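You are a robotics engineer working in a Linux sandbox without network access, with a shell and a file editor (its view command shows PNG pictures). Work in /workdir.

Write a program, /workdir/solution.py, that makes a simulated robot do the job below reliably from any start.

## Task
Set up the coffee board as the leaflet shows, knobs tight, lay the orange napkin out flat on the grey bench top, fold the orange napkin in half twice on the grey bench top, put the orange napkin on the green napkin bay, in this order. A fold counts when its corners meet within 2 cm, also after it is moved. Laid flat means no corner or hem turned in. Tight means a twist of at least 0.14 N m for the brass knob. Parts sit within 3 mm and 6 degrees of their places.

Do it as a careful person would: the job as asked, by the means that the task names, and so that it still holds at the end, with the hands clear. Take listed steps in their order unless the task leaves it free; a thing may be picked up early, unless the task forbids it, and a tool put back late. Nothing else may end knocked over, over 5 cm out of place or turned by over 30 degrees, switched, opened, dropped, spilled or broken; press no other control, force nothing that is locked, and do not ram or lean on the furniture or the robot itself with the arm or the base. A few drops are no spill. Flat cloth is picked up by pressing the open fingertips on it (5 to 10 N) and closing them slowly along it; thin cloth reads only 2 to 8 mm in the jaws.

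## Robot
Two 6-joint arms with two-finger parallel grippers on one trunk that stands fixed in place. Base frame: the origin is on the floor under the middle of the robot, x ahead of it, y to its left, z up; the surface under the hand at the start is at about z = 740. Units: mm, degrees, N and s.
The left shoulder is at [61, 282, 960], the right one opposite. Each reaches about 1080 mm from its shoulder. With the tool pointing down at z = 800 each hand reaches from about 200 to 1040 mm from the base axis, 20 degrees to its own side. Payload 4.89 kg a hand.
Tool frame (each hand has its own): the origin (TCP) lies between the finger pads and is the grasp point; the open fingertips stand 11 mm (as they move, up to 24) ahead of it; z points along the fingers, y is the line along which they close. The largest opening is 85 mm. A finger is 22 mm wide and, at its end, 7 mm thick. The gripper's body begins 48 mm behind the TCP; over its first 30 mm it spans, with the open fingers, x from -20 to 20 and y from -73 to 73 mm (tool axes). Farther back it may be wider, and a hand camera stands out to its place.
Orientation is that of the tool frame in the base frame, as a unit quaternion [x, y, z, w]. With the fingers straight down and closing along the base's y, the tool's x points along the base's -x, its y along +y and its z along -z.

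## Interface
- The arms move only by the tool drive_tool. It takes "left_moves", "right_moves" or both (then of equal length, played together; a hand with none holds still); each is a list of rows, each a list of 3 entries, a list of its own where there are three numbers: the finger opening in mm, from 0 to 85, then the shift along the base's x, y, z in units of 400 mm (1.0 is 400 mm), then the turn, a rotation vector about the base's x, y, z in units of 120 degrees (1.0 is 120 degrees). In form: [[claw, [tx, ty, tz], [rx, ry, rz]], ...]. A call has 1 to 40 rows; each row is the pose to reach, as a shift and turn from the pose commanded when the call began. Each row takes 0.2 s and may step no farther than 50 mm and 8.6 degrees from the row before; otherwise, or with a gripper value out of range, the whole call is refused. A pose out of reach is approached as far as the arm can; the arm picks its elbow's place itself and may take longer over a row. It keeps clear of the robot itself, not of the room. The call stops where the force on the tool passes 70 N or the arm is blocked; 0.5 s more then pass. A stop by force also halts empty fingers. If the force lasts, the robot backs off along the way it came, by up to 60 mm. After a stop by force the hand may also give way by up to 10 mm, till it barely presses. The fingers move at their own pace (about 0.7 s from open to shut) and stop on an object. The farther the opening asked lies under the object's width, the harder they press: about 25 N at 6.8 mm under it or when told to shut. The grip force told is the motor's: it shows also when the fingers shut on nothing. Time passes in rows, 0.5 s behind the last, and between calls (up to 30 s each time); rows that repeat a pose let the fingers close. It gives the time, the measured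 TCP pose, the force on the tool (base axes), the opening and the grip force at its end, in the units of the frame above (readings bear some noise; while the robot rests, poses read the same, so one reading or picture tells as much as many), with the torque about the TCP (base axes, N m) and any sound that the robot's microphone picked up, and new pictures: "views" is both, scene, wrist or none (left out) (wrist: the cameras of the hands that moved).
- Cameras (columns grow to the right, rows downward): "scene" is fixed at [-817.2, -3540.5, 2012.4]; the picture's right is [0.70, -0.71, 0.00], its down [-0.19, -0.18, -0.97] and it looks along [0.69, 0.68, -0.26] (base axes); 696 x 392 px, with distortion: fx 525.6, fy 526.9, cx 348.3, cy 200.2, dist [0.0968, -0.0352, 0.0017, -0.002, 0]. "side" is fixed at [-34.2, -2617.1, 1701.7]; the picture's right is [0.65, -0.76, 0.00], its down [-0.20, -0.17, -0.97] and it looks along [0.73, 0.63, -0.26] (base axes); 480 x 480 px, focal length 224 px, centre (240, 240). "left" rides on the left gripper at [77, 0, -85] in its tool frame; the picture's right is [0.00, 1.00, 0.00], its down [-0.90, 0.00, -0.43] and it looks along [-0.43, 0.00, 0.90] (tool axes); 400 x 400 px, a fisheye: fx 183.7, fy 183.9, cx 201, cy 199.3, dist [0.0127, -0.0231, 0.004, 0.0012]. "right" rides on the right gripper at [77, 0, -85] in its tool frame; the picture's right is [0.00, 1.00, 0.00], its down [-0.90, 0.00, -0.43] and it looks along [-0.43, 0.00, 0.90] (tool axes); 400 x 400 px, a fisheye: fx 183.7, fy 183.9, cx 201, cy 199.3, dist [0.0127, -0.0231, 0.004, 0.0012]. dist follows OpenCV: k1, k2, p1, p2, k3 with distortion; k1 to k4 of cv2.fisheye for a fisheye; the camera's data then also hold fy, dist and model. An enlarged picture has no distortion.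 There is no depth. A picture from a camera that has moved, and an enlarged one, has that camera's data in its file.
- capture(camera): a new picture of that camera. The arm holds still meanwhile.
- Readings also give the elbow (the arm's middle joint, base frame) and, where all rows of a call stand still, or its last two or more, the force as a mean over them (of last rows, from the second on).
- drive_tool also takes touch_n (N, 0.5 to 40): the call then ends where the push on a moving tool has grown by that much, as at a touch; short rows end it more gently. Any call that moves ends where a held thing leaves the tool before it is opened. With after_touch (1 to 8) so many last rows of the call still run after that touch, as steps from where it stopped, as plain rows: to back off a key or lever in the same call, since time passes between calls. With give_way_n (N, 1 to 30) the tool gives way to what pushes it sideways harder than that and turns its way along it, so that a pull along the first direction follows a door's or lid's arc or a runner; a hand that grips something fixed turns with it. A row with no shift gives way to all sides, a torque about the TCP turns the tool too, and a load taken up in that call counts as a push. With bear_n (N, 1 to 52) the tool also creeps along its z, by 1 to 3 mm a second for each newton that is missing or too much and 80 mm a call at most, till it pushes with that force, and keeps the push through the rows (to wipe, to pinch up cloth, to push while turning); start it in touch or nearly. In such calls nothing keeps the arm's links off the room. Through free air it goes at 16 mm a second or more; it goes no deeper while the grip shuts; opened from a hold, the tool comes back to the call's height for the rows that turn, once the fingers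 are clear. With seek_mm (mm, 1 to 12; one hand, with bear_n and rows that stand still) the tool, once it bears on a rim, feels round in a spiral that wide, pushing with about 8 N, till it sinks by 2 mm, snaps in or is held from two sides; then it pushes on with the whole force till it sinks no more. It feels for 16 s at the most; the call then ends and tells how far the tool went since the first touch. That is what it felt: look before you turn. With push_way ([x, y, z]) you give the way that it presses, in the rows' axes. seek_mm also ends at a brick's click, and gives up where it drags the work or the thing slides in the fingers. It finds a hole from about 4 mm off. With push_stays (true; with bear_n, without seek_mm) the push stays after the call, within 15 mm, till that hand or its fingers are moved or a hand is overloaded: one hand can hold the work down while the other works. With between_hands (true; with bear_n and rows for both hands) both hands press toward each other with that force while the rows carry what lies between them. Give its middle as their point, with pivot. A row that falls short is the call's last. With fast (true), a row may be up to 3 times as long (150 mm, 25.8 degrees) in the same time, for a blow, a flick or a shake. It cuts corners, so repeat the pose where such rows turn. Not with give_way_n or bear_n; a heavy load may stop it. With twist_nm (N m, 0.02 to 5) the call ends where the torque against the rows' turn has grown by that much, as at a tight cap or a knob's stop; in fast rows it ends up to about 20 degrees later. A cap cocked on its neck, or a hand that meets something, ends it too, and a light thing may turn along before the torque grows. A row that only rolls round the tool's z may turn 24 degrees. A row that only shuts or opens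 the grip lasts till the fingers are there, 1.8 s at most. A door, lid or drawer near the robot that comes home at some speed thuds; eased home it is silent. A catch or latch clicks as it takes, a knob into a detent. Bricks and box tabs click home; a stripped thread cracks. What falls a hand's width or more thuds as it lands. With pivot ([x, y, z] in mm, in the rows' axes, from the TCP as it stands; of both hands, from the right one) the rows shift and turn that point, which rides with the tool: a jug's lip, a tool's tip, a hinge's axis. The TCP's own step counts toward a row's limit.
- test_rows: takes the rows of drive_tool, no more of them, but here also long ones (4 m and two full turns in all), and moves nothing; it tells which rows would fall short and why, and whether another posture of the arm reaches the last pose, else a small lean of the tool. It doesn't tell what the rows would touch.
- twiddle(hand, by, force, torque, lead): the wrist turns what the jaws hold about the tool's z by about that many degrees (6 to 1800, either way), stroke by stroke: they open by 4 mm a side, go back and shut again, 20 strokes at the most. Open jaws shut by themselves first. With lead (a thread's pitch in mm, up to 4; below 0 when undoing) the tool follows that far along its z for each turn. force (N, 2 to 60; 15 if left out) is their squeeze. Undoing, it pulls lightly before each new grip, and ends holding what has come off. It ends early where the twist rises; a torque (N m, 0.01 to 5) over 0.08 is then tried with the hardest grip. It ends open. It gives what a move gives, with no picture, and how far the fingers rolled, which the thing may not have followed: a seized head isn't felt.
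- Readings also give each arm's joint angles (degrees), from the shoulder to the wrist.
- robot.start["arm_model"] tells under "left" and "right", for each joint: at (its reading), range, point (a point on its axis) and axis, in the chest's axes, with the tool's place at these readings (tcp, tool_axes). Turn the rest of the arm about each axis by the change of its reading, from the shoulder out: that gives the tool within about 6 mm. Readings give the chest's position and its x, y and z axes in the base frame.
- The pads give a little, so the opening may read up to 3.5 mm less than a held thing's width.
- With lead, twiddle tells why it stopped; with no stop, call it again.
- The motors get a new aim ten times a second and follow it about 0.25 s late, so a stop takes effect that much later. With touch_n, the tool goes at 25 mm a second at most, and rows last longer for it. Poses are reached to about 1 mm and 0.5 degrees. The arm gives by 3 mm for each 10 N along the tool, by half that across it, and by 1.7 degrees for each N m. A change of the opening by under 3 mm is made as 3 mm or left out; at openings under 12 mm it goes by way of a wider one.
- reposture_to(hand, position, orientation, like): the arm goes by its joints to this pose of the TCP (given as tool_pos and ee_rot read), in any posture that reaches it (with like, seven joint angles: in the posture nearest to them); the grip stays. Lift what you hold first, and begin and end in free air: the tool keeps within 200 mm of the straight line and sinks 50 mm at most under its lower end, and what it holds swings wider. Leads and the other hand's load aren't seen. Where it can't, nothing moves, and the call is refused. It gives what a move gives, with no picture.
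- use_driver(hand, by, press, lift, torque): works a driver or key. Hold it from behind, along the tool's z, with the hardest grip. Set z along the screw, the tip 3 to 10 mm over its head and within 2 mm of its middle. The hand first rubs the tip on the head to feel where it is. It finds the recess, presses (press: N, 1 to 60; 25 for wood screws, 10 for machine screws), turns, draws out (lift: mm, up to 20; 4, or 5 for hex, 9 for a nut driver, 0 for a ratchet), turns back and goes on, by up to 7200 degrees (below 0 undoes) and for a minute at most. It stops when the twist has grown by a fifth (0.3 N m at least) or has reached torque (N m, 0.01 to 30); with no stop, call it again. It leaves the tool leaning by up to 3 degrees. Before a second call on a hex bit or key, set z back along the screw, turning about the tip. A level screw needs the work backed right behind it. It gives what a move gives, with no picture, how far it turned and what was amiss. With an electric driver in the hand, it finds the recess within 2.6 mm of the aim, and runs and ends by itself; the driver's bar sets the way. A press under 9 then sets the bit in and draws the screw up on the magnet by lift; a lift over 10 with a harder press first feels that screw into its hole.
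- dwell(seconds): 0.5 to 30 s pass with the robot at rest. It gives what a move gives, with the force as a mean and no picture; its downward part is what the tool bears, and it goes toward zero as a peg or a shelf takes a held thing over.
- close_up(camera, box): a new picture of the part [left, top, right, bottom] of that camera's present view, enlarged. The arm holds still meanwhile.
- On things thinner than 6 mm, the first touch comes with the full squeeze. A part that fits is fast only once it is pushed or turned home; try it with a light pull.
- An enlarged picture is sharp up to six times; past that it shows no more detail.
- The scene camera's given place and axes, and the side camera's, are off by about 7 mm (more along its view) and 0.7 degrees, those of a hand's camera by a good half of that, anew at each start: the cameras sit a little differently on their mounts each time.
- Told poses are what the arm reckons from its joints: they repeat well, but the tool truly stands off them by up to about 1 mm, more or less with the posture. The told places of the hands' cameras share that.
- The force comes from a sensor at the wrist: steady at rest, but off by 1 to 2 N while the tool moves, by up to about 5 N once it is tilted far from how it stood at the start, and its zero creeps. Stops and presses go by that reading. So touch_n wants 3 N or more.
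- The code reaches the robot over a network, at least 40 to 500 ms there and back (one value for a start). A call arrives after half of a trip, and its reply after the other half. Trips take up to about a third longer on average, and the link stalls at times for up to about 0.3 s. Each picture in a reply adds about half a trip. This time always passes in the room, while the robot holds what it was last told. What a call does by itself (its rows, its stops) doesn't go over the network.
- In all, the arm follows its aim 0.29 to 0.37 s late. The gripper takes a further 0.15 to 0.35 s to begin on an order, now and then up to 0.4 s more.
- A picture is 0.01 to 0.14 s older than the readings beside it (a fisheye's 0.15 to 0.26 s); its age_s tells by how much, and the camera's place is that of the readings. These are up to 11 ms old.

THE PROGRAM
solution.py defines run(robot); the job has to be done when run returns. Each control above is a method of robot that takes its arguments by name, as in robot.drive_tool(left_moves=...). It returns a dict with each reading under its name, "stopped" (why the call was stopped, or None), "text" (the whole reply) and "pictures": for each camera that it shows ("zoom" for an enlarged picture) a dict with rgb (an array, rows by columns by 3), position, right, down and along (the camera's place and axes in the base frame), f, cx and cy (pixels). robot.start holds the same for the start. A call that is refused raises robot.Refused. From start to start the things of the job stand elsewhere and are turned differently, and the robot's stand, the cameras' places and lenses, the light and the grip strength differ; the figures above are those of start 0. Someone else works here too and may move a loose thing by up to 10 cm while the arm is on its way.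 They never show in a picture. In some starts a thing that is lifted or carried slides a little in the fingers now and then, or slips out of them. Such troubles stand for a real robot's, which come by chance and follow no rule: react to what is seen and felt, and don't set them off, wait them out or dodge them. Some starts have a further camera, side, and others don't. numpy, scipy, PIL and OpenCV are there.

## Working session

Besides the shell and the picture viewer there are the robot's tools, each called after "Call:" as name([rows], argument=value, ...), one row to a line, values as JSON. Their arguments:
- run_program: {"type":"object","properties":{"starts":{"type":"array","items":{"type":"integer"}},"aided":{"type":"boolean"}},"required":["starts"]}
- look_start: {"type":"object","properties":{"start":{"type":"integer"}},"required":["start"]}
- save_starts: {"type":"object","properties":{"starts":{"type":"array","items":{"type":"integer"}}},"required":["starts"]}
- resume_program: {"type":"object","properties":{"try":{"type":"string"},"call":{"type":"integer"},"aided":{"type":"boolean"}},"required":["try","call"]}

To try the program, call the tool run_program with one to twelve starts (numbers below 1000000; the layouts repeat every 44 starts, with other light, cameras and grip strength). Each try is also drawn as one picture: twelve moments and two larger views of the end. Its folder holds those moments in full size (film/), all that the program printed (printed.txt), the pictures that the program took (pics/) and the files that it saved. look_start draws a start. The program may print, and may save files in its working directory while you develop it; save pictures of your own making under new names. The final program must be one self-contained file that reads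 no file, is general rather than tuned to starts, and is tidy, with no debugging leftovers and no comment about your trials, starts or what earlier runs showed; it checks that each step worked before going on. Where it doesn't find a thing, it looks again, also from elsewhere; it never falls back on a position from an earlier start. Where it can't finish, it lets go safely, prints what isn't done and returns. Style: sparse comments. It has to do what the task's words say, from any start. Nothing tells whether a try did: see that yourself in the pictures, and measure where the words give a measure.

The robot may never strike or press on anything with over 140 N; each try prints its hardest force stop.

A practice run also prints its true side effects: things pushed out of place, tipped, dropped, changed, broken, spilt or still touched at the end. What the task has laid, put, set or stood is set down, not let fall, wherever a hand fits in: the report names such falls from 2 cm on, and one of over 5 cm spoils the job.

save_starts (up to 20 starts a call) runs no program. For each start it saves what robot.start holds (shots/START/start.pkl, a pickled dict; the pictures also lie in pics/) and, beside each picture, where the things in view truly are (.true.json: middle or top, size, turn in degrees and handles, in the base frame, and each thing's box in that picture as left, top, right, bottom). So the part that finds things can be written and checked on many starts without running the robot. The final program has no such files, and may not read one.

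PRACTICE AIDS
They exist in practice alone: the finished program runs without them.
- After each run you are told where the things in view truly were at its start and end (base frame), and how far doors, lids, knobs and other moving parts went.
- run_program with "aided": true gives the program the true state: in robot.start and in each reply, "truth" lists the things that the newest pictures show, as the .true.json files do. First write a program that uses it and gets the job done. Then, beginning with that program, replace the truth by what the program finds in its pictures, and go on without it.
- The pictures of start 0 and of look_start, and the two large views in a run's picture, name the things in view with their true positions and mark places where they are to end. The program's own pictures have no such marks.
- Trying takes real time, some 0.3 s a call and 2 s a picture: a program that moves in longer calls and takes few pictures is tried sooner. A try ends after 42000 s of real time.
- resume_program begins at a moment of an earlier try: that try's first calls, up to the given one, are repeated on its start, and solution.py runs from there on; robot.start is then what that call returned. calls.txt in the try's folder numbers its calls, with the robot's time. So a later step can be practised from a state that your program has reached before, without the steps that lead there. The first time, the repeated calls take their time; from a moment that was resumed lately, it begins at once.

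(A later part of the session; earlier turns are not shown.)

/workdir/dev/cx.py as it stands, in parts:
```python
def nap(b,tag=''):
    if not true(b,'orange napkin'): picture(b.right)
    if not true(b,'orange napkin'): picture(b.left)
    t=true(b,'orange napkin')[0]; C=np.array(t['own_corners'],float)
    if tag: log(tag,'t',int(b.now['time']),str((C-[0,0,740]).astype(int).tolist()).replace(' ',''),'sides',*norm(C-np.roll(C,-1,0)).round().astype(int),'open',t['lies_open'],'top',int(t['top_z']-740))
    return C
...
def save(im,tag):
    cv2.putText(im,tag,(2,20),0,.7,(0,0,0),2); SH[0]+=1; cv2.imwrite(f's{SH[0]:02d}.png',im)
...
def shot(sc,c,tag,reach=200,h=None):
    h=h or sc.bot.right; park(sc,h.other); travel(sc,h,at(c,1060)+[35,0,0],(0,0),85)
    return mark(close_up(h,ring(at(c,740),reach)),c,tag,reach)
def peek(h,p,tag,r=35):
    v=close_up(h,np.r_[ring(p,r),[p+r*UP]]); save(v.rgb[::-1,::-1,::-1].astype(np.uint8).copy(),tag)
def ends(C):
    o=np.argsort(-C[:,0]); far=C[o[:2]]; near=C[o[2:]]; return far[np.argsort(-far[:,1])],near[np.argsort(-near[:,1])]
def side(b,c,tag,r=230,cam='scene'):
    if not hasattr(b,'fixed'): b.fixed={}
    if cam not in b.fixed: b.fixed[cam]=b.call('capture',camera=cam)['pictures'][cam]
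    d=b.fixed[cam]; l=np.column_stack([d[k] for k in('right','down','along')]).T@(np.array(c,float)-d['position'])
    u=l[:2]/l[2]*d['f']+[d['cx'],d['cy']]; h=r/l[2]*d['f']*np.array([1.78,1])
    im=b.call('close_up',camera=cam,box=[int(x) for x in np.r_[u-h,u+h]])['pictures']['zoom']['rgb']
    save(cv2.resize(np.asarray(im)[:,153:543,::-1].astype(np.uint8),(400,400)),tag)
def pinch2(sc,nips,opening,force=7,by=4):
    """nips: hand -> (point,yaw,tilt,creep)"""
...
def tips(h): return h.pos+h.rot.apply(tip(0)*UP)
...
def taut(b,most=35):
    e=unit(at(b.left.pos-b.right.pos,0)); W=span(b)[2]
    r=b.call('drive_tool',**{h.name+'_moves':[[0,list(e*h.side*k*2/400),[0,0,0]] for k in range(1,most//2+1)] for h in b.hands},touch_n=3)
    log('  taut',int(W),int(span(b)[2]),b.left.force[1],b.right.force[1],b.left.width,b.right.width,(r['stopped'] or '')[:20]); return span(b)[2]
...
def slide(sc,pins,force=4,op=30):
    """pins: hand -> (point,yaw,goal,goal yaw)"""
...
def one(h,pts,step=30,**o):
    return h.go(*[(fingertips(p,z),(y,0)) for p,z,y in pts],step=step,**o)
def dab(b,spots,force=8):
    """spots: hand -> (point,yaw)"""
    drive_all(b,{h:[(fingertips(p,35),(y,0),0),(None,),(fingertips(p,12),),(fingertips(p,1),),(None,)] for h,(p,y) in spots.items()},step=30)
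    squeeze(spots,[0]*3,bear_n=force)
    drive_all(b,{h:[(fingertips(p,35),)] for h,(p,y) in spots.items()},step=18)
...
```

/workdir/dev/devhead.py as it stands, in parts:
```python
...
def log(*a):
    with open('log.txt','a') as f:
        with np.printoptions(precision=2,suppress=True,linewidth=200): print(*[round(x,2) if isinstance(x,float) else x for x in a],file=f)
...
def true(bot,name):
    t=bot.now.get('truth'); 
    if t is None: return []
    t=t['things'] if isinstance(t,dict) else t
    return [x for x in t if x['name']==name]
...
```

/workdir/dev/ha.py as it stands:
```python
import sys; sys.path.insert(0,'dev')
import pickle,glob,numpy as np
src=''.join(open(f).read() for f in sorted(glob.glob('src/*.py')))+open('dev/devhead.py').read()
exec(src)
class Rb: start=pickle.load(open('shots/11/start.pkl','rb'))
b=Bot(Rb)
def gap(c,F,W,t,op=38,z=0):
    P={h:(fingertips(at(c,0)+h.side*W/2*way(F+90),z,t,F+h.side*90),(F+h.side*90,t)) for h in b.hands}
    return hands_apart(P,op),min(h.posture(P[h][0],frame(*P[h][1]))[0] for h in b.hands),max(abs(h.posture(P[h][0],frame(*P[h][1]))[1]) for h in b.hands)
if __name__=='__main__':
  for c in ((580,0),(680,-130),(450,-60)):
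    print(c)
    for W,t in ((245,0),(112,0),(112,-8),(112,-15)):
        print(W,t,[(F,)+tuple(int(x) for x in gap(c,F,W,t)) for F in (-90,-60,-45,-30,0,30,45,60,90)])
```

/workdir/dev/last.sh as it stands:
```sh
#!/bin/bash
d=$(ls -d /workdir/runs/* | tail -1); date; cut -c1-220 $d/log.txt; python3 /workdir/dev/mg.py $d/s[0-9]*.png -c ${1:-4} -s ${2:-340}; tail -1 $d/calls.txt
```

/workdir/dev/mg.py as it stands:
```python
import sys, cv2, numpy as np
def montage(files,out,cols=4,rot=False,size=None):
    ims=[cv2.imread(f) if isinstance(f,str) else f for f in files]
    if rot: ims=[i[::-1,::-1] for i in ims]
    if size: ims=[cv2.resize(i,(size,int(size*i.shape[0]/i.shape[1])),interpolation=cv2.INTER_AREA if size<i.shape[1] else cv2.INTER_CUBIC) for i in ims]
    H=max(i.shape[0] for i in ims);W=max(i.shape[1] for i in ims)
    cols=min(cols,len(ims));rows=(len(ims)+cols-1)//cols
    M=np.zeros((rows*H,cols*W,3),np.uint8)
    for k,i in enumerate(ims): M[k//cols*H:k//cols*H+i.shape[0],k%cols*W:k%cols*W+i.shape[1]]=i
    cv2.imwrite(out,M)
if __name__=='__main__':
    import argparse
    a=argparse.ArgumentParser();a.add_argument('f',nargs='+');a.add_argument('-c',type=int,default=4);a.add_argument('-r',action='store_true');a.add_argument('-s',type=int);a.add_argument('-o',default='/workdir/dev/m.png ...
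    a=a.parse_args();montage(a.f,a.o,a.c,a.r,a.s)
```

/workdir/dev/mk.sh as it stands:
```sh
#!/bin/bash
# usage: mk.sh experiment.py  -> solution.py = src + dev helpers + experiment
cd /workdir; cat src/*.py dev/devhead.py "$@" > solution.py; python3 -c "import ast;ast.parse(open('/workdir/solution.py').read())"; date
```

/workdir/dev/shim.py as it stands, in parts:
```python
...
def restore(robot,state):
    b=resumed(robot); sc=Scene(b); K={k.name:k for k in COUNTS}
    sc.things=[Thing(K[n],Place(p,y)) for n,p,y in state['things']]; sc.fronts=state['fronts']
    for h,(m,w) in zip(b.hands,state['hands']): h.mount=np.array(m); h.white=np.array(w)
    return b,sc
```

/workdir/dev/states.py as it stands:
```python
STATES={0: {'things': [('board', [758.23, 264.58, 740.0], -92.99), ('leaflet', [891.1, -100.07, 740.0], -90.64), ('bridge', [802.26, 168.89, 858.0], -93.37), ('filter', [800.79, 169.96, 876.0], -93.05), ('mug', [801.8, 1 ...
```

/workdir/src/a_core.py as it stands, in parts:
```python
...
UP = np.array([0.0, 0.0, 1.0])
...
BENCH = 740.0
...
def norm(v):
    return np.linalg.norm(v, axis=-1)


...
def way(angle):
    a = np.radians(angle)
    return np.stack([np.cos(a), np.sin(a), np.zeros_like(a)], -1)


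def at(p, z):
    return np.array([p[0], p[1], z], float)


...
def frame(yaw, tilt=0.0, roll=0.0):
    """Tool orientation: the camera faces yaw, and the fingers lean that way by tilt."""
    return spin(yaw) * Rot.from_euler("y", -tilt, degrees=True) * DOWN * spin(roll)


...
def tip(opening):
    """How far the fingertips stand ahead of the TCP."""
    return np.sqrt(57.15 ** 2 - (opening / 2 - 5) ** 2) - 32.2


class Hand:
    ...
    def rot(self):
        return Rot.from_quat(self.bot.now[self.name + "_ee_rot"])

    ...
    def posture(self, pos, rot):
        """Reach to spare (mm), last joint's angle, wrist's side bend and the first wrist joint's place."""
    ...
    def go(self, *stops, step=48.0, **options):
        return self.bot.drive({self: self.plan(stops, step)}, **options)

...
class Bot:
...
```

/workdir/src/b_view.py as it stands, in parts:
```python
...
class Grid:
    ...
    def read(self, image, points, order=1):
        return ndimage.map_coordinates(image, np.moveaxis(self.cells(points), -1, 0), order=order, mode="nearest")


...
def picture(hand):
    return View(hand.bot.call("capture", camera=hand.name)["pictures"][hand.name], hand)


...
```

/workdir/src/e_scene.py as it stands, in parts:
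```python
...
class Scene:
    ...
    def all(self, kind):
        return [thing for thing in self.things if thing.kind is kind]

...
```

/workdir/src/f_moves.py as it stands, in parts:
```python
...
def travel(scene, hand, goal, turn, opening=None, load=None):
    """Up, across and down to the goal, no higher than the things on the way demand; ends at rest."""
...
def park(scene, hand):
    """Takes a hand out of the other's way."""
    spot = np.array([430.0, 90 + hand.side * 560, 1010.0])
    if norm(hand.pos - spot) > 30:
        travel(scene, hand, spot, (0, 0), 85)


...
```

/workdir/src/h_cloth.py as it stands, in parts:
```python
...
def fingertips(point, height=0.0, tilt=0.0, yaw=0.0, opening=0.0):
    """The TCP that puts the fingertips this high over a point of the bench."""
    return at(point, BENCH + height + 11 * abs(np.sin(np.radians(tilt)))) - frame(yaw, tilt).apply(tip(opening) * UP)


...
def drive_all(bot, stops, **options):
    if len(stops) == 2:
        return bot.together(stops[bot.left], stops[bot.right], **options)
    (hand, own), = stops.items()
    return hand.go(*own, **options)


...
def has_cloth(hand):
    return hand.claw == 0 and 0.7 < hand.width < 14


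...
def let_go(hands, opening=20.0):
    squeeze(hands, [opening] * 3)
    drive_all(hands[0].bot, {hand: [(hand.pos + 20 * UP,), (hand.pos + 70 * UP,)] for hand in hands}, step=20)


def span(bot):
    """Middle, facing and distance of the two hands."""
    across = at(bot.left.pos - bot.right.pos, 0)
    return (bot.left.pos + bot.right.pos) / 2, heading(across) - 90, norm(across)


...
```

Call:
resume_program(try="032_start11", call=369, aided=true)

```text
start 11: the program ran to its end; ended at 1273 s after 34 calls; force stops 0; side effects: none; picture: runs/036_start11/film.png
truly, at the start (base frame, mm): coffee board middle [710.0, 403.0, 753.0], turned -92.0 degrees; stand bridge middle [789.0, -297.0, 745.0], turned -67.0 degrees; coffee dripper middle [494.0, 313.0, 771.0], turned 4.0 degrees; stand post middle [875.0, -75.0, 811.0], turned -75.0 degrees; stand post middle [889.0, -129.0, 811.0], turned -75.0 degrees; mesh filter middle [532.0, 417.0, 762.0], turned -110.0 degrees; enamel mug middle [517.0, 558.0, 770.0], turned 144.0 degrees; sugar pot middle [578.0, 654.0, 760.0], turned 146.0 degrees; milk pot middle [482.0, 159.0, 767.0], turned -42.0 degrees; small water glass middle [560.0, 229.0, 771.0], turned -94.0 degrees; sugar pot lid middle [557.0, 745.0, 752.0], turned 114.0 degrees; brass knob middle [766.0, 54.0, 748.0], turned 0.0 degrees; brass knob middle [632.0, -79.0, 748.0], turned -6.0 degrees; orange napkin middle [561.0, -20.0, 757.0], its own corners [[672.0, 48.0, 741.0], [658.0, -9.0, 741.0], [432.0, -57.0, 741.0], [542.0, -39.0, 767.0]], 27% lying open; grey bench top top [780.0, 200.0, 740.0], turned -90.0 degrees; green napkin bay top [714.0, 500.0, 748.0], turned -92.0 degrees
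truly, at the end (base frame, mm): coffee board middle [707.0, 403.0, 753.0], turned -93.0 degrees; stand bridge middle [751.0, 308.0, 863.0], turned 88.0 degrees; coffee dripper middle [751.0, 309.0, 887.0], turned 76.0 degrees; stand post middle [753.0, 366.0, 813.0], turned -3.0 degrees; stand post middle [749.0, 252.0, 813.0], turned -94.0 degrees; mesh filter middle [752.0, 309.0, 898.0], turned -52.0 degrees; enamel mug middle [740.0, 309.0, 778.0], turned -93.0 degrees; sugar pot middle [648.0, 375.0, 768.0], turned 145.0 degrees; milk pot middle [645.0, 310.0, 775.0], turned -14.0 degrees; small water glass middle [642.0, 248.0, 779.0], turned -36.0 degrees; sugar pot lid middle [648.0, 375.0, 793.0], turned 36.0 degrees; brass knob middle [749.0, 252.0, 876.0], turned 34.0 degrees; orange napkin middle [535.0, 7.0, 746.0], its own corners [[596.0, 54.0, 743.0], [580.0, 72.0, 745.0], [605.0, 69.0, 741.0], [577.0, 45.0, 744.0]], 26% lying open; grey bench top top [780.0, 200.0, 740.0], turned -90.0 degrees; green napkin bay top [712.0, 501.0, 748.0], turned -93.0 degrees; post holder middle [882.0, -102.0, 752.0], turned -75.0 degrees
```

```bash
cd /workdir; dev/last.sh 5 320; grep -h -i "reach\|blocked" $(ls -d runs/* | tail -1)/trace.txt | cut -c1-400 | head -5
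```

```text
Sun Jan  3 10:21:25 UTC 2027
ridge t 1217 [[631,184,1],[633,172,3],[642,-86,1],[626,-87,1]] sides 12 258 16 271 open 0.47 top 19
  pinch dt 6.8 [7.5, 3.6] [2.3, 3.2] [[-0.6, -1.5, 7.8], [0.0, -1.4, 5.7]] [[0.2, -0.3, -0.4], [0.4, 0.5, -0.4]] None
pinched t 1232 [[634,181,1],[637,169,3],[652,-61,12],[629,-55,1]] sides 13 231 26 236 open 0.42 top 28
    rel [[-222,73,-13],[-210,76,-11],[20,91,-2],[14,68,-13]]
  taut 91 92 -0.5 0.3 2.3 3.2 stopped in row 3 (le
hang t 1242 [[671,64,29],[655,69,40],[686,88,266],[665,67,246]] sides 20 229 36 217 open 0.06 top 281
    rel [[11,64,-239],[-5,69,-228],[26,88,-2],[5,67,-22]]
laid t 1247 [[597,54,4],[581,72,8],[412,90,68],[398,67,48]] sides 24 180 34 204 open 0.4 top 81
    rel [[207,54,-65],[191,72,-61],[22,90,-1],[8,67,-21]]
half t 1251 [[595,54,3],[579,73,8],[556,85,83],[532,66,65]] sides 25 79 36 89 open 0.25 top 100
    rel [[66,54,-85],[50,73,-80],[27,85,-5],[3,66,-23]]
placed t 1256 [[596,53,3],[580,72,5],[589,77,9],[575,45,3]] sides 25 11 35 22 open 0.26 top 29
fold2 t 1272 [[596,54,3],[580,72,5],[605,69,1],[577,45,4]] sides 24 25 37 21 open 0.26 top 28
403 1272.8 s close_up
```

View /workdir/dev/m.png

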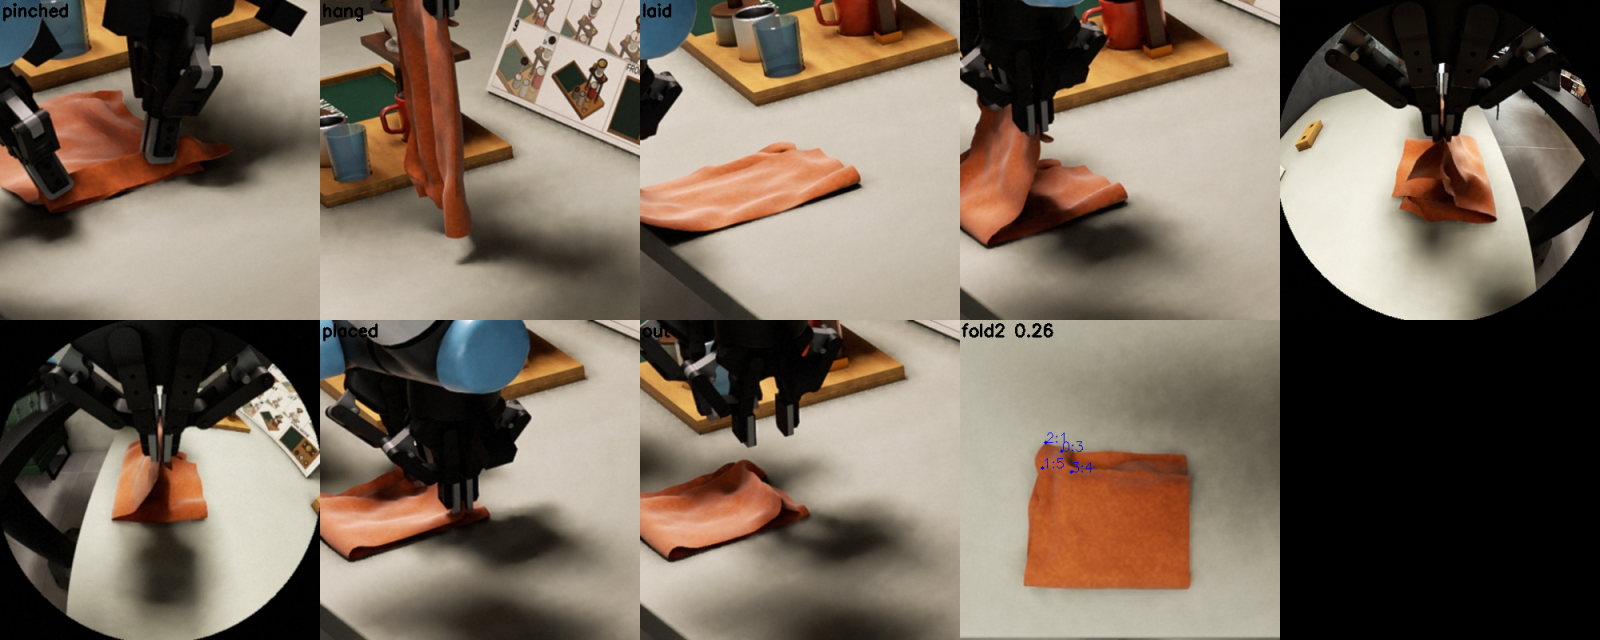

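```bash
cd /workdir
cat >> dev/cx.py <<'E'
def spread(b,tag):
    C=nap(b); d=norm(C[:,None]-C); log(tag,'spread',int(d.max()),'mean',C.mean(0).round(),str((C-C.mean(0)).round().astype(int).tolist()).replace(' ',''),true(b,'orange napkin')[0]['lies_open']); return C
E
cat > dev/c9.py <<'E'
def run(robot):
    b,sc=restore(robot,STATES[11]); L,R=b.hands; park(sc,R)
    travel(sc,L,fingertips((578,52),60),(-90,0),0); spread(b,'start')
    for y in (56,36,14,-10):
        dab(b,{L:((577,y),-90)}); C=spread(b,f'dab{y}')
    side(b,(540,10,790),'ironed',130); C=shot(sc,(540,0,740),'ironed',130,L)
    s=C.mean(0); d=way(45); p=s-34*d
    travel(sc,L,fingertips(p,60),(-45,0),44)
    if not pinch2(sc,{L:(p,-45,0,-d*22)},44): return
    spread(b,'pinched'); side(b,(540,10,790),'pinched',130); p=tips(L)
    one(L,[(p-20*d,60,-45),(p-70*d,140,-45),(p-110*d,200,-45),(p-110*d,200,-45)]); spread(b,'hang'); log(tips(L)); side(b,(500,-10,860),'hang',150)
    g=np.array([712,501,0])+d*60
    one(L,[((480,200),210,-45),((520,470),210,-45),(g-150*d,190,-45),(g-150*d,190,-45)],40); side(b,(660,460,840),'over',170)
    one(L,[(g-150*d,165,-45),(g-90*d,140,-45),(g-40*d,95,-45),(g-10*d,50,-45),(g,20,-45),(g,20,-45)],25); spread(b,'placed'); side(b,(712,500,790),'placed',150)
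    let_go([L],26); spread(b,'free'); shot(sc,(712,500,740),'bay',130,L)
E
dev/mk.sh dev/shim.py dev/states.py dev/cx.py dev/c9.py
```

```text
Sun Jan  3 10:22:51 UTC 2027
```

Call:
resume_program(try="036_start11", call=403, aided=true)

```text
start 11: the program ran to its end; ended at 1348 s after 35 calls; force stops 0; side effects: none; picture: runs/037_start11/film.png
truly, at the start (base frame, mm): coffee board middle [710.0, 403.0, 753.0], turned -92.0 degrees; stand bridge middle [789.0, -297.0, 745.0], turned -67.0 degrees; coffee dripper middle [494.0, 313.0, 771.0], turned 4.0 degrees; stand post middle [875.0, -75.0, 811.0], turned -75.0 degrees; stand post middle [889.0, -129.0, 811.0], turned -75.0 degrees; mesh filter middle [532.0, 417.0, 762.0], turned -110.0 degrees; enamel mug middle [517.0, 558.0, 770.0], turned 144.0 degrees; sugar pot middle [578.0, 654.0, 760.0], turned 146.0 degrees; milk pot middle [482.0, 159.0, 767.0], turned -42.0 degrees; small water glass middle [560.0, 229.0, 771.0], turned -94.0 degrees; sugar pot lid middle [557.0, 745.0, 752.0], turned 114.0 degrees; brass knob middle [766.0, 54.0, 748.0], turned 0.0 degrees; brass knob middle [632.0, -79.0, 748.0], turned -6.0 degrees; orange napkin middle [561.0, -20.0, 757.0], its own corners [[672.0, 48.0, 741.0], [658.0, -9.0, 741.0], [432.0, -57.0, 741.0], [542.0, -39.0, 767.0]], 27% lying open; grey bench top top [780.0, 200.0, 740.0], turned -90.0 degrees; green napkin bay top [714.0, 500.0, 748.0], turned -92.0 degrees
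truly, at the end (base frame, mm): coffee board middle [707.0, 403.0, 753.0], turned -93.0 degrees; stand bridge middle [751.0, 308.0, 863.0], turned 88.0 degrees; coffee dripper middle [751.0, 309.0, 887.0], turned 76.0 degrees; stand post middle [753.0, 366.0, 813.0], turned -3.0 degrees; stand post middle [749.0, 252.0, 813.0], turned -94.0 degrees; mesh filter middle [752.0, 309.0, 898.0], turned -52.0 degrees; enamel mug middle [740.0, 309.0, 778.0], turned -93.0 degrees; sugar pot middle [648.0, 375.0, 768.0], turned 145.0 degrees; milk pot middle [645.0, 310.0, 775.0], turned -14.0 degrees; small water glass middle [642.0, 248.0, 779.0], turned -36.0 degrees; sugar pot lid middle [648.0, 375.0, 793.0], turned 36.0 degrees; brass knob middle [749.0, 252.0, 876.0], turned 34.0 degrees; orange napkin middle [684.0, 500.0, 753.0], its own corners [[551.0, 505.0, 745.0], [557.0, 518.0, 746.0], [799.0, 575.0, 752.0], [774.0, 546.0, 749.0]], 46% lying open; grey bench top top [780.0, 200.0, 740.0], turned -90.0 degrees; green napkin bay top [712.0, 501.0, 748.0], turned -93.0 degrees; leaflet middle [979.0, 233.0, 873.0], turned -86.0 degrees
```

```bash
cd /workdir; dev/last.sh 4 340; grep -h -i "reach\|blocked" $(ls -d runs/* | tail -1)/trace.txt | cut -c1-400 | head -5
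```

```text
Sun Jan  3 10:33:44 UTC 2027
start spread 37 mean [590.  60. 743.] [[6,-6,0],[-10,12,2],[16,9,-2],[-12,-15,1]] 0.26
dab56 spread 52 mean [590.  61. 743.] [[6,-7,1],[-12,13,-1],[22,14,-1],[-16,-21,0]] 0.26
dab36 spread 55 mean [588.  62. 742.] [[8,-8,2],[-11,12,0],[21,19,-2],[-17,-22,0]] 0.26
dab14 spread 55 mean [588.  64. 742.] [[8,-8,2],[-11,11,0],[20,19,-2],[-16,-23,0]] 0.27
dab-10 spread 53 mean [588.  64. 742.] [[8,-8,2],[-11,11,0],[19,19,-2],[-16,-22,0]] 0.27
ironed t 1311 [[596,56,4],[577,75,2],[607,83,1],[572,42,3]] sides 27 31 54 28 open 0.27 top 26
  pinch dt 6.7 [3.6] [2.9] [[1.3, 2.2, 7.1]] [[0.2, 0.3, -0.3]] None
pinched spread 38 mean [571.  40. 747.] [[11,-11,4],[-6,22,-6],[10,4,6],[-16,-14,-4]] 0.22
hang spread 201 mean [464. -18. 835.] [[-5,43,-92],[-47,33,-74],[34,-34,76],[19,-41,90]] 0.12
[470.25 -53.63 939.67]
placed spread 243 mean [666. 529. 748.] [[-116,-24,-2],[-110,-11,-2],[124,23,2],[102,12,2]] 0.43
free spread 257 mean [670. 536. 748.] [[-119,-31,-3],[-113,-18,-2],[129,39,4],[104,10,1]] 0.46
bay t 1346 [[551,505,5],[557,518,6],[799,575,12],[774,546,9]] sides 14 249 38 227 open 0.46 top 36
438 1347.0 s close_up
```

View /workdir/dev/m.png

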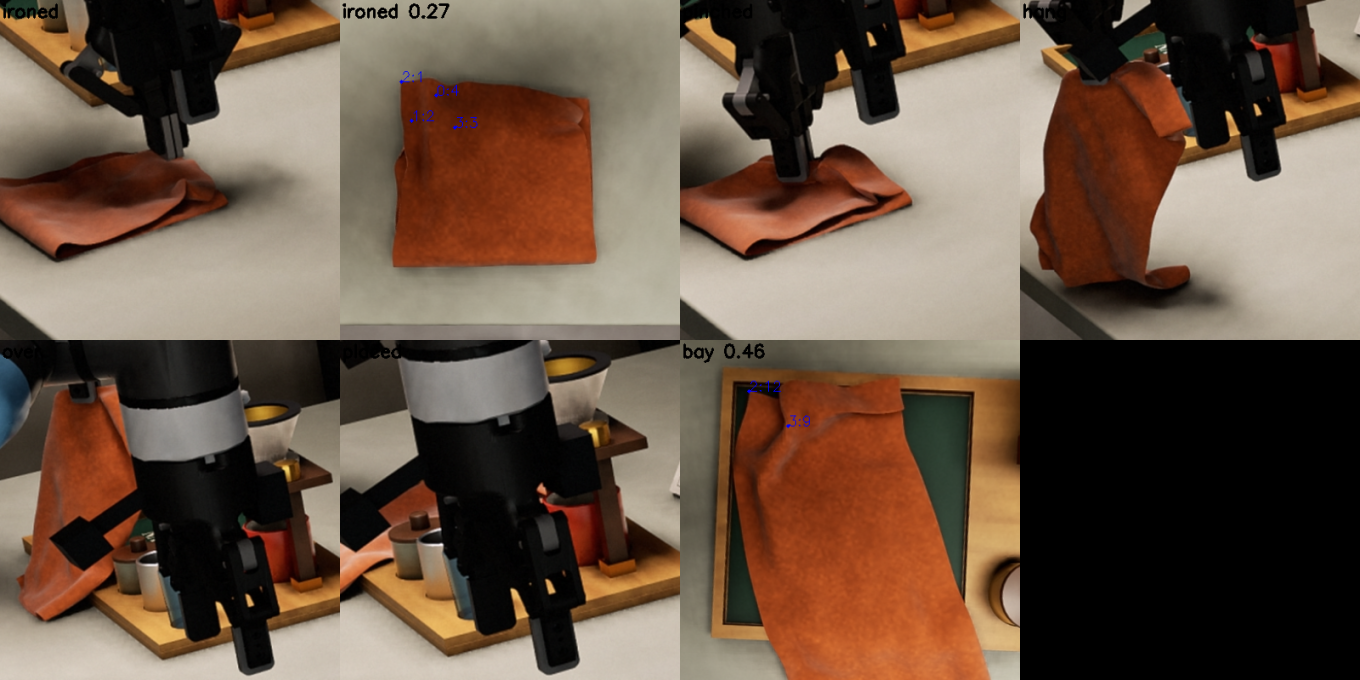

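```bash
cd /workdir; cut -c1-250 runs/028_start11/log.txt; python3 dev/mg.py runs/028_start11/s0[1-6].png -c 3 -s 400; sed -n '/^def run/,$p' runs/028_start11/solution.py | cut -c1-260; grep -n "reach" runs/028_start11/trace.txt | cut -c1-700 | head -3
```

```text
start t 1150 [[463,139,1],[708,107,19],[699,-143,12],[469,-119,1]] sides 248 250 232 258 open 0.89 top 21
  slide [array([1.4, 0.4, 3. ]), array([1.2, 1.2, 3.8])] None
slid t 1167 [[401,146,-12],[642,99,24],[630,-146,12],[415,-118,-36]] sides 248 246 222 265 open 0.85 top 24
  level None [(array([383., 132., 844.]), [48.0, 48.7, 0.0, 147.3, 253.9, 132.8, 89.9]), (array([ 381., -103.,  844.]), [52.4, 47.0, 0.0, 143.4, 246.0, 137.0, 94.0])]
  faces None [(0.0, array([-1.3,  3.2, -0.5])), (0.0, array([ 0.8, -0.6,  0.2]))]
gripped t 1177 [[401,146,-12],[642,99,24],[630,-146,12],[415,-118,-36]] sides 248 246 222 265 open 0.85 top 24
0.12 [383. 132. 844.] None 3.1 t 1180 [[401,146,-12],[642,99,24],[630,-146,12],[415,-118,-36]] sides 248 246 222 265 open 0.85 top 24
0.3 [485. 120. 826.] None 1.6 t 1182 [[401,146,-12],[642,99,24],[630,-146,12],[415,-118,-36]] sides 248 246 222 265 open 0.85 top 24
0.5 [529. 113. 844.] None 0.4 t 1185 [[401,146,-12],[642,99,24],[630,-146,12],[415,-118,-36]] sides 248 246 222 265 open 0.85 top 24
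0.72 [576. 106. 810.] None -0.3 t 1188 [[401,146,-12],[642,99,24],[630,-146,12],[415,-118,-36]] sides 248 246 222 265 open 0.85 top 24
0.87 [608.  99. 766.] None -0.3 t 1191 [[401,146,-12],[642,99,24],[630,-146,12],[415,-118,-36]] sides 248 246 222 265 open 0.85 top 24
open t 1195 [[401,146,-12],[643,100,23],[630,-146,12],[415,-118,-36]] sides 249 247 222 265 open 0.85 top 23
fold1 t 1210 [[401,146,-12],[642,99,24],[630,-146,12],[415,-118,-36]] sides 248 246 222 265 open 0.85 top 24
def run(robot):
    b,sc=restore(robot,STATES[11]); L,R=b.hands; X=425; yc=10; c=np.array([X+170,yc,740.])
    C=nap(b,'start'); far,near=ends(C)
    slide(sc,{h:(p+[45,-h.side*40,0],0,at([X-28+45,p[1]-h.side*40],740),0) for h,p in zip(b.hands,near)})
    C=nap(b,'slid'); far,near=ends(C); side(b,(520,yc,760),'slid',190)
    rolls={L:-90,R:90}; ys={h:p[1]-h.side*14 for h,p in zip(b.hands,near)}
    face(sc,X,ys,rolls); side(b,(480,yc,760),'gripped',190)
    x1=far[:,0].mean(); x0=X-4; yf=far[:,1].mean()-near[:,1].mean()
    for s,z,t in [(0.12,40,70),(.3,85,35),(.5,105,0),(.72,70,-35),(.87,25,-55)]:
        r=drive_all(b,{h:[pose((x0+(x1-x0)*s,ys[h]+yf*s),z,(0,t,rolls[h]))] for h in b.hands},step=25); nap(b,f'{s} {tips(L).round()} {r["stopped"]} {L.force[1]}')
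        if s>.2: side(b,(560,yc,790),str(s),170)
    squeeze(b.hands,[14]*2); nap(b,'open')
    drive_all(b,{h:[(h.pos-35*h.rot.apply(UP),),(h.pos-40*h.rot.apply(UP)+40*UP,)] for h in b.hands},step=10); side(b,(560,yc,790),'out',170)
    drive_all(b,{h:[(h.pos+60*UP,(0,0,0))] for h in b.hands})
    shot(sc,c,'fold1')
8:8 t=1172.8 rt=25 drive_tool {} left [360.3, 132.6, 853.8] w=50.4 F=[-1.1, 3.1, -0.6] right [358.5, -103.2, 853.6] w=50.4 F=[0.7, -0.4, 0.1]  ["left hand out of reach, approached as far as the arm can: row 13 (row 13: the arm would meet the robot's body; short by 8.0 mm and 9.0 degrees)", "right hand out of reach, approached as far as the arm can: row 13 (row 13: the arm would meet the robot's body; short by 8.0 mm and 8.0 degrees)"]
11:11 t=1175.7 rt=28 drive_tool {} left [360.4, 132.5, 853.8] w=50.4 F=[-1.1, 3.1, -0.5] right [358.6, -103.0, 853.4] w=50.4 F=[0.7, -0.6, 0.5]  ["left hand out of reach, approached as far as the arm can: row 1 (row 1: the arm would meet the robot's body; short by 12.0 mm and 3.0 degrees)", 'right hand out of reach, approached as far as the arm can: row 1 (row 1: the arm would meet the other arm; short by 12.0 mm and 3.0 degrees)']
14:14 t=1180.0 rt=32 drive_tool {} left [360.4, 132.5, 853.8] w=0.0 F=[-1.3, 3.1, -0.5] right [358.6, -103.0, 853.4] w=0.0 F=[0.7, -0.5, 0.3]  ["left hand out of reach, approached as far as the arm can: row 1 (row 1: the arm would meet the robot's body; short by 13.0 mm and 3.0 degrees)", "right hand out of reach, approached as far as the arm can: row 1 (row 1: the arm would meet the robot's body; short by 13.0 mm and 3.0 degrees)"]
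```

View /workdir/dev/m.png

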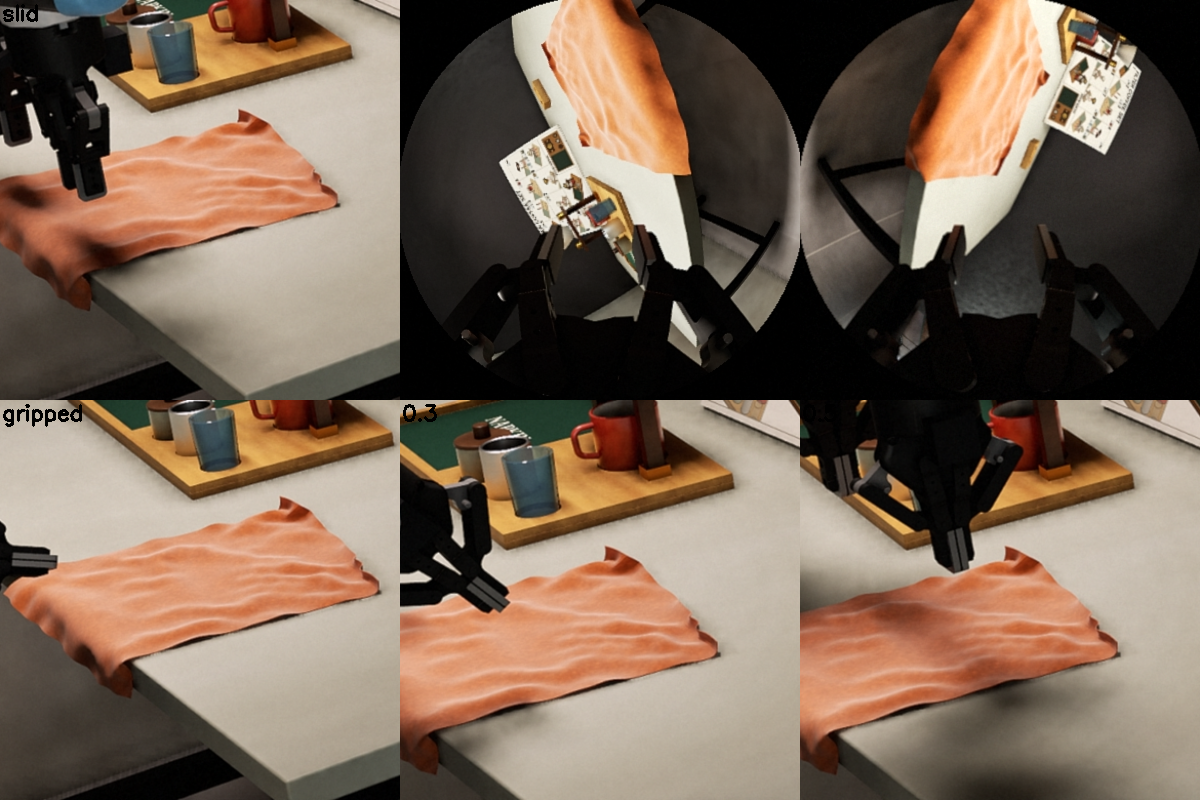

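```bash
cd /workdir; cat >> dev/cx.py <<'E'
def pad(h,p,z,f=0,T=55,w=0,roll=None):
    """pose that puts the lower pad's tip at p, height z"""
    turn=(f,T,SROLL[h.name] if roll is None else roll); zz=frame(f,T).apply(UP); d=frame(f,T).apply([1,0,0])
    return (at(p,BENCH+z)-zz*tip(w)-d*w/2,turn,w)
SROLL={'left':-90,'right':90}
def scoop(b,X,ys,T=55,op=42,deep=-20):
    r=drive_all(b,{h:[pad(h,(X-40,y),30,0,T,op),pad(h,(X-36,y),deep,0,T,op),(None,),pad(h,(X-3,y),deep,0,T,op),(None,),(None,)] for h,y in ys.items()},step=20)
    log('  under',r['stopped'],[(tips(h).round(),h.force) for h in ys]); 
    for h in ys: peek(h,at((X-8,ys[h]),740),'under',40)
    r=drive_all(b,{h:[pad(h,(X-3,y),3,0,T,op),(None,)]+[pad(h,(X-2,y),4,0,T,w) for w in (32,22,12,0,0,0,0)] for h,y in ys.items()},step=8)
    C=nap(b); log('  scoop',r['stopped'],[(h.width,h.force,(frame(0,T).inv().apply(C[norm(C-tips(h)).argsort()[:SC[0]]]-tips(h))).round().tolist()) for h in ys])
    for h in ys: peek(h,at((X-8,ys[h]),745),'held',40)
    return all(has_cloth(h) for h in ys)
SC=[1]
def pair(b,stops,W,step=30,**o):
    """stops: (middle,height,tilt[,facing])"""
    return drive_all(b,{h:[pad(h,at(s[0],0)+h.side*W/2*way((s+(0,))[3]+90),s[1],(s+(0,))[3],s[2]) for s in stops] for h in b.hands},step=step,**o)
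E
python3 - <<'E'
import sys
exec(open('dev/ha.py').read().split("def gap")[0])
for r in (-90,90): print(r,frame(0,55,r).apply([77,0,-85]).round(),frame(0,55).apply([1,0,0]).round(2))
E
cat > dev/c10.py <<'E'
def run(robot):
    b,sc=restore(robot,STATES[11]); L,R=b.hands; X=425; yc=10; c=np.array([X+130,yc,740.])
    C=nap(b,'start'); far,near=ends(C)
    slide(sc,{h:(p+[55,-h.side*30,0],0,at([X-21+55,p[1]-h.side*30],740),0) for h,p in zip(b.hands,near)})
    C=nap(b,'slid'); far,near=ends(C)
    ys={h:p[1]-h.side*12 for h,p in zip(b.hands,near)}
    drive_all(b,{h:[pad(h,(X,y),90,0,25,42,SROLL[h.name]/2),pad(h,(X-40,y),40,0,55,42)] for h,y in ys.items()})
    if not scoop(b,X,ys): return
    side(b,(470,yc,770),'held',150)
    y=np.mean(list(ys.values())); W=span(b)[2]
    pair(b,[((X+20,y),60,50)],W); W+=-span(b)[2]+taut(b)-4
    pair(b,[((X+80,y),180,35),((X+110,y),275,25),((X-40,y),275,25),((X-45,y),215,25),((X-45,y),215,25)],W); C=nap(b,'hang'); side(b,(420,yc,840),'hang',170)
    pair(b,[((X+20,y),205,25),((X+100,y),160,20),((X+150,y),115,15),((X+150,y),115,15)],W,25); C=nap(b,'laid'); side(b,(500,yc,800),'laid',150)
    low=np.argsort(C[:,2])[:2]; over=np.hypot(X-C[low,0],740-C[low,2]).mean(); log('over',over)
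    dx=over-21
    pair(b,[((X+150+dx,y),115,15),((X+150+dx,y),115,15)],W,10); C=nap(b,'pulled')
    for h in b.hands: save(picture(h).rgb[:,:,::-1].astype(np.uint8).copy(),'hand')
    pair(b,[((X+110,y),115,25),((X+50,y),80,45),((X+50,y),80,45)],W,25); C=nap(b,'half'); y=C[low,1].mean()
    pair(b,[((X+15,y),40,55),((X-2,y),10,55),((X-2,y),10,55)],W,15); nap(b,'placed'); side(b,(470,yc,770),'placed',130)
    drive_all(b,{h:[pad(h,(X-2,y+h.side*W/2),10,0,55,16)]*4+[pad(h,(X-32,y+h.side*W/2),16,0,55,16),pad(h,(X-45,y+h.side*W/2),50,0,55,16)] for h in b.hands},step=8); nap(b,'free'); side(b,(470,yc,770),'out',130)
    drive_all(b,{h:[(h.pos+80*UP,(0,0,0))] for h in b.hands}); shot(sc,(X+60,yc,740),'fold1',170)
E
```

```text
-90 [-70. -77.  49.] [-0.57  0.   -0.82]
90 [-70.  77.  49.] [-0.57  0.   -0.82]
```

```bash
cd /workdir; sed -i "s/^SROLL=.*/SROLL={'left':90,'right':-90}/" dev/cx.py; python3 - <<'E'
exec(open('dev/ha.py').read().split("def gap")[0]); exec(open('dev/cx.py').read())
for X in (425,525):
  for h,y in ((b.left,130),(b.right,-110),(b.right,-260),(b.left,-20),(b.right,100)):
    print(X,h.name,y,[(r,)+tuple(int(v) for v in h.posture(pad(h,(X-36,y),-20,0,55,42,r)[0],frame(0,55,r))[:3]) for r in (-90,0,90,180)])
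E
dev/mk.sh dev/shim.py dev/states.py dev/cx.py dev/c10.py
```

```text
425 left 130 [(-90, 30, -117, 32), (0, 30, -27, 32), (90, 30, 62, 32), (180, 30, 152, 32)]
425 right -110 [(-90, 45, -60, -35), (0, 45, 29, -35), (90, 45, 119, -35), (180, 45, -150, -35)]
425 right -260 [(-90, -50, -83, -8), (0, -50, 6, -8), (90, -50, 96, -8), (180, -50, -173, -8)]
425 left -20 [(-90, 151, -131, 43), (0, 151, -41, 43), (90, 151, 48, 43), (180, 151, 138, 43)]
425 right 100 [(-90, 222, -42, -46), (0, 222, 47, -46), (90, 222, 137, -46), (180, 222, -132, -46)]
525 left 130 [(-90, 85, -108, 24), (0, 85, -18, 24), (90, 85, 71, 24), (180, 85, 161, 24)]
525 right -110 [(-90, 99, -69, -26), (0, 99, 20, -26), (90, 99, 110, -26), (180, 99, -159, -26)]
525 right -260 [(-90, 8, -86, -5), (0, 8, 3, -5), (90, 8, 93, -5), (180, 8, -176, -5)]
525 left -20 [(-90, 197, -121, 36), (0, 197, -31, 36), (90, 197, 58, 36), (180, 197, 148, 36)]
525 right 100 [(-90, 263, -52, -40), (0, 263, 37, -40), (90, 263, 127, -40), (180, 263, -142, -40)]
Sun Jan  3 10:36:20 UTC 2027
```

Call:
resume_program(try="024_start11", call=345, aided=true)

```text
start 11: the program ran to its end; ended at 1178 s after 14 calls; force stops 0; side effects: none; picture: runs/038_start11/film.png
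truly, at the start (base frame, mm): coffee board middle [710.0, 403.0, 753.0], turned -92.0 degrees; stand bridge middle [789.0, -297.0, 745.0], turned -67.0 degrees; coffee dripper middle [494.0, 313.0, 771.0], turned 4.0 degrees; stand post middle [875.0, -75.0, 811.0], turned -75.0 degrees; stand post middle [889.0, -129.0, 811.0], turned -75.0 degrees; mesh filter middle [532.0, 417.0, 762.0], turned -110.0 degrees; enamel mug middle [517.0, 558.0, 770.0], turned 144.0 degrees; sugar pot middle [578.0, 654.0, 760.0], turned 146.0 degrees; milk pot middle [482.0, 159.0, 767.0], turned -42.0 degrees; small water glass middle [560.0, 229.0, 771.0], turned -94.0 degrees; sugar pot lid middle [557.0, 745.0, 752.0], turned 114.0 degrees; brass knob middle [766.0, 54.0, 748.0], turned 0.0 degrees; brass knob middle [632.0, -79.0, 748.0], turned -6.0 degrees; orange napkin middle [561.0, -20.0, 757.0], its own corners [[672.0, 48.0, 741.0], [658.0, -9.0, 741.0], [432.0, -57.0, 741.0], [542.0, -39.0, 767.0]], 27% lying open; grey bench top top [780.0, 200.0, 740.0], turned -90.0 degrees; green napkin bay top [714.0, 500.0, 748.0], turned -92.0 degrees
truly, at the end (base frame, mm): coffee board middle [707.0, 403.0, 753.0], turned -93.0 degrees; stand bridge middle [751.0, 308.0, 863.0], turned 88.0 degrees; coffee dripper middle [751.0, 309.0, 887.0], turned 76.0 degrees; stand post middle [749.0, 252.0, 813.0], turned -94.0 degrees; mesh filter middle [752.0, 309.0, 898.0], turned -52.0 degrees; enamel mug middle [740.0, 309.0, 778.0], turned -93.0 degrees; sugar pot middle [648.0, 375.0, 768.0], turned 145.0 degrees; milk pot middle [645.0, 310.0, 775.0], turned -14.0 degrees; small water glass middle [642.0, 248.0, 779.0], turned -36.0 degrees; sugar pot lid middle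 [648.0, 375.0, 793.0], turned 36.0 degrees; orange napkin middle [529.0, 0.0, 741.0], its own corners [[404.0, 141.0, 741.0], [650.0, 102.0, 764.0], [640.0, -145.0, 752.0], [401.0, -117.0, 719.0]], 88% lying open; grey bench top top [780.0, 200.0, 740.0], turned -90.0 degrees; green napkin bay top [712.0, 501.0, 748.0], turned -93.0 degrees
```

```bash
cd /workdir; dev/last.sh 5 320; grep -h -i "reach\|blocked" $(ls -d runs/* | tail -1)/trace.txt | cut -c1-400 | head -5
```

```text
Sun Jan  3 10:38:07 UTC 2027
start t 1150 [[463,139,1],[708,107,19],[699,-143,12],[469,-119,1]] sides 248 250 232 258 open 0.89 top 21
  slide [array([0.8, 0.1, 2.9]), array([1.2, 1.5, 3.2])] None
slid t 1167 [[404,141,1],[650,102,24],[640,-145,12],[401,-117,-21]] sides 250 247 243 259 open 0.88 top 24
  under None [(array([399., 129., 783.]), array([-1. ,  2.6, -0.4])), (array([ 399., -105.,  779.]), array([ 1. , -0.5,  0.2]))]
  scoop None [(42.4, array([-1.1,  2.4, -0.4]), [[31.0, 13.0, 27.0]]), (42.4, array([ 0.4, -0.4,  0.5]), [[48.0, -12.0, 36.0]])]
359 1177.5 s close_up
7 t=1172.6 rt=32 drive_tool {} left [378.7, 129.2, 797.2] w=42.4 F=[-1.0, 2.6, -0.4] right [379.1, -105.1, 793.4] w=42.4 F=[1.0, -0.5, 0.2]  ["left hand out of reach, approached as far as the arm can: row 2 (row 2: the arm would meet the robot's body; short by 14.0 mm and 0.0 degrees)", "right hand out of reach, approached as far as the arm can: row 2 (row 2: the arm would meet the robot's body; s
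10 t=1176.0 rt=36 drive_tool {} left [379.4, 128.5, 796.3] w=42.4 F=[-1.1, 2.4, -0.4] right [379.0, -105.1, 793.4] w=42.4 F=[0.4, -0.4, 0.5]  ["left hand out of reach, approached as far as the arm can: row 1 (row 1: the arm would meet the robot's body; short by 6.0 mm and 0.0 degrees)", "right hand out of reach, approached as far as the arm can: row 1 (row 1: the arm would meet the robot's body; s
```

View /workdir/dev/m.png

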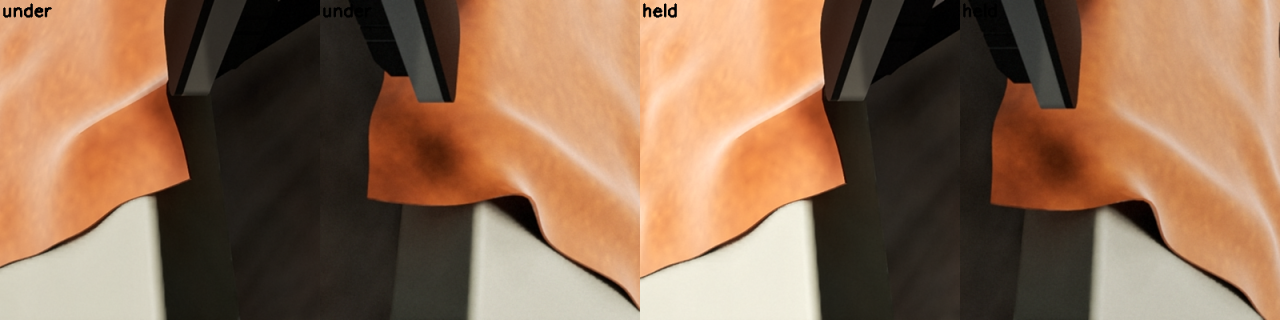

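```bash
cd /workdir; cat > dev/p1.py <<'E'
def run(robot):
    b=Bot(robot); L,R=b.hands; R.go(((430,-470,1010),)); L.go(((480,200,950),(0,20,45)))
    def ok(p,turn):
        rows=[[42,list((q-L.pos)/400),list((frame(*turn)*L.rot.inv()).as_rotvec(degrees=True)/120)] for q in (p+[60,0,100],p)]
        t=robot.test_rows(left_moves=rows)['text']; OUT.add(t[:300]); 
        m=re.findall(r'short by ([\d.]+) mm',t)
        return ('b' if 'body' in t else 'r' if m else '.')
    OUT=set()
    for X in (425,):
      for y in (-40,40,130,220,310):
        log(X,y,*[f"T{T}:"+''.join(ok(*pad(L,(X-30,y),-22,f,T,42,90)[:2]) for f in (15,0,-15,-30,-45,-60)) for T in (25,35,45,55,70)])
    for t in list(OUT)[:3]: log(t)
E
dev/mk.sh dev/cx.py dev/p1.py
```

```text
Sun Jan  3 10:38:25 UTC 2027
```

Call:
run_program(starts=[11], aided=true)

```text
start 11: the program ran to its end; ended at 87 s after 152 calls; force stops 0; side effects: none; picture: runs/039_start11/film.png
truly, at the start (base frame, mm): coffee board middle [710.0, 403.0, 753.0], turned -92.0 degrees; stand bridge middle [789.0, -297.0, 745.0], turned -67.0 degrees; coffee dripper middle [494.0, 313.0, 771.0], turned 4.0 degrees; stand post middle [875.0, -75.0, 811.0], turned -75.0 degrees; stand post middle [889.0, -129.0, 811.0], turned -75.0 degrees; mesh filter middle [532.0, 417.0, 762.0], turned -110.0 degrees; enamel mug middle [517.0, 558.0, 770.0], turned 144.0 degrees; sugar pot middle [578.0, 654.0, 760.0], turned 146.0 degrees; milk pot middle [482.0, 159.0, 767.0], turned -42.0 degrees; small water glass middle [560.0, 229.0, 771.0], turned -94.0 degrees; sugar pot lid middle [557.0, 745.0, 752.0], turned 114.0 degrees; brass knob middle [766.0, 54.0, 748.0], turned 0.0 degrees; brass knob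 middle [632.0, -79.0, 748.0], turned -6.0 degrees; orange napkin middle [561.0, -20.0, 757.0], its own corners [[672.0, 48.0, 741.0], [658.0, -9.0, 741.0], [432.0, -57.0, 741.0], [542.0, -39.0, 767.0]], 27% lying open; grey bench top top [780.0, 200.0, 740.0], turned -90.0 degrees; green napkin bay top [714.0, 500.0, 748.0], turned -92.0 degrees
truly, at the end (base frame, mm): coffee board middle [710.0, 403.0, 753.0], turned -92.0 degrees; stand bridge middle [789.0, -297.0, 745.0], turned -67.0 degrees; coffee dripper middle [494.0, 313.0, 771.0], turned 4.0 degrees; stand post middle [875.0, -75.0, 811.0], turned -75.0 degrees; stand post middle [889.0, -129.0, 811.0], turned -75.0 degrees; mesh filter middle [532.0, 417.0, 762.0], turned -110.0 degrees; enamel mug middle [517.0, 558.0, 770.0], turned 144.0 degrees; sugar pot middle [578.0, 654.0, 760.0], turned 146.0 degrees; milk pot middle [482.0, 159.0, 767.0], turned -42.0 degrees; small water glass middle [560.0, 229.0, 771.0], turned -94.0 degrees; sugar pot lid middle [557.0, 745.0, 752.0], turned 114.0 degrees; brass knob middle [766.0, 54.0, 748.0], turned 0.0 degrees; brass knob middle [632.0, -79.0, 748.0], turned -6.0 degrees; orange napkin middle [561.0, -20.0, 757.0], its own corners [[672.0, 48.0, 741.0], [658.0, -9.0, 741.0], [432.0, -57.0, 741.0], [542.0, -39.0, 767.0]], 27% lying open; grey bench top top [780.0, 200.0, 740.0], turned -90.0 degrees; green napkin bay top [714.0, 500.0, 748.0], turned -92.0 degrees
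```

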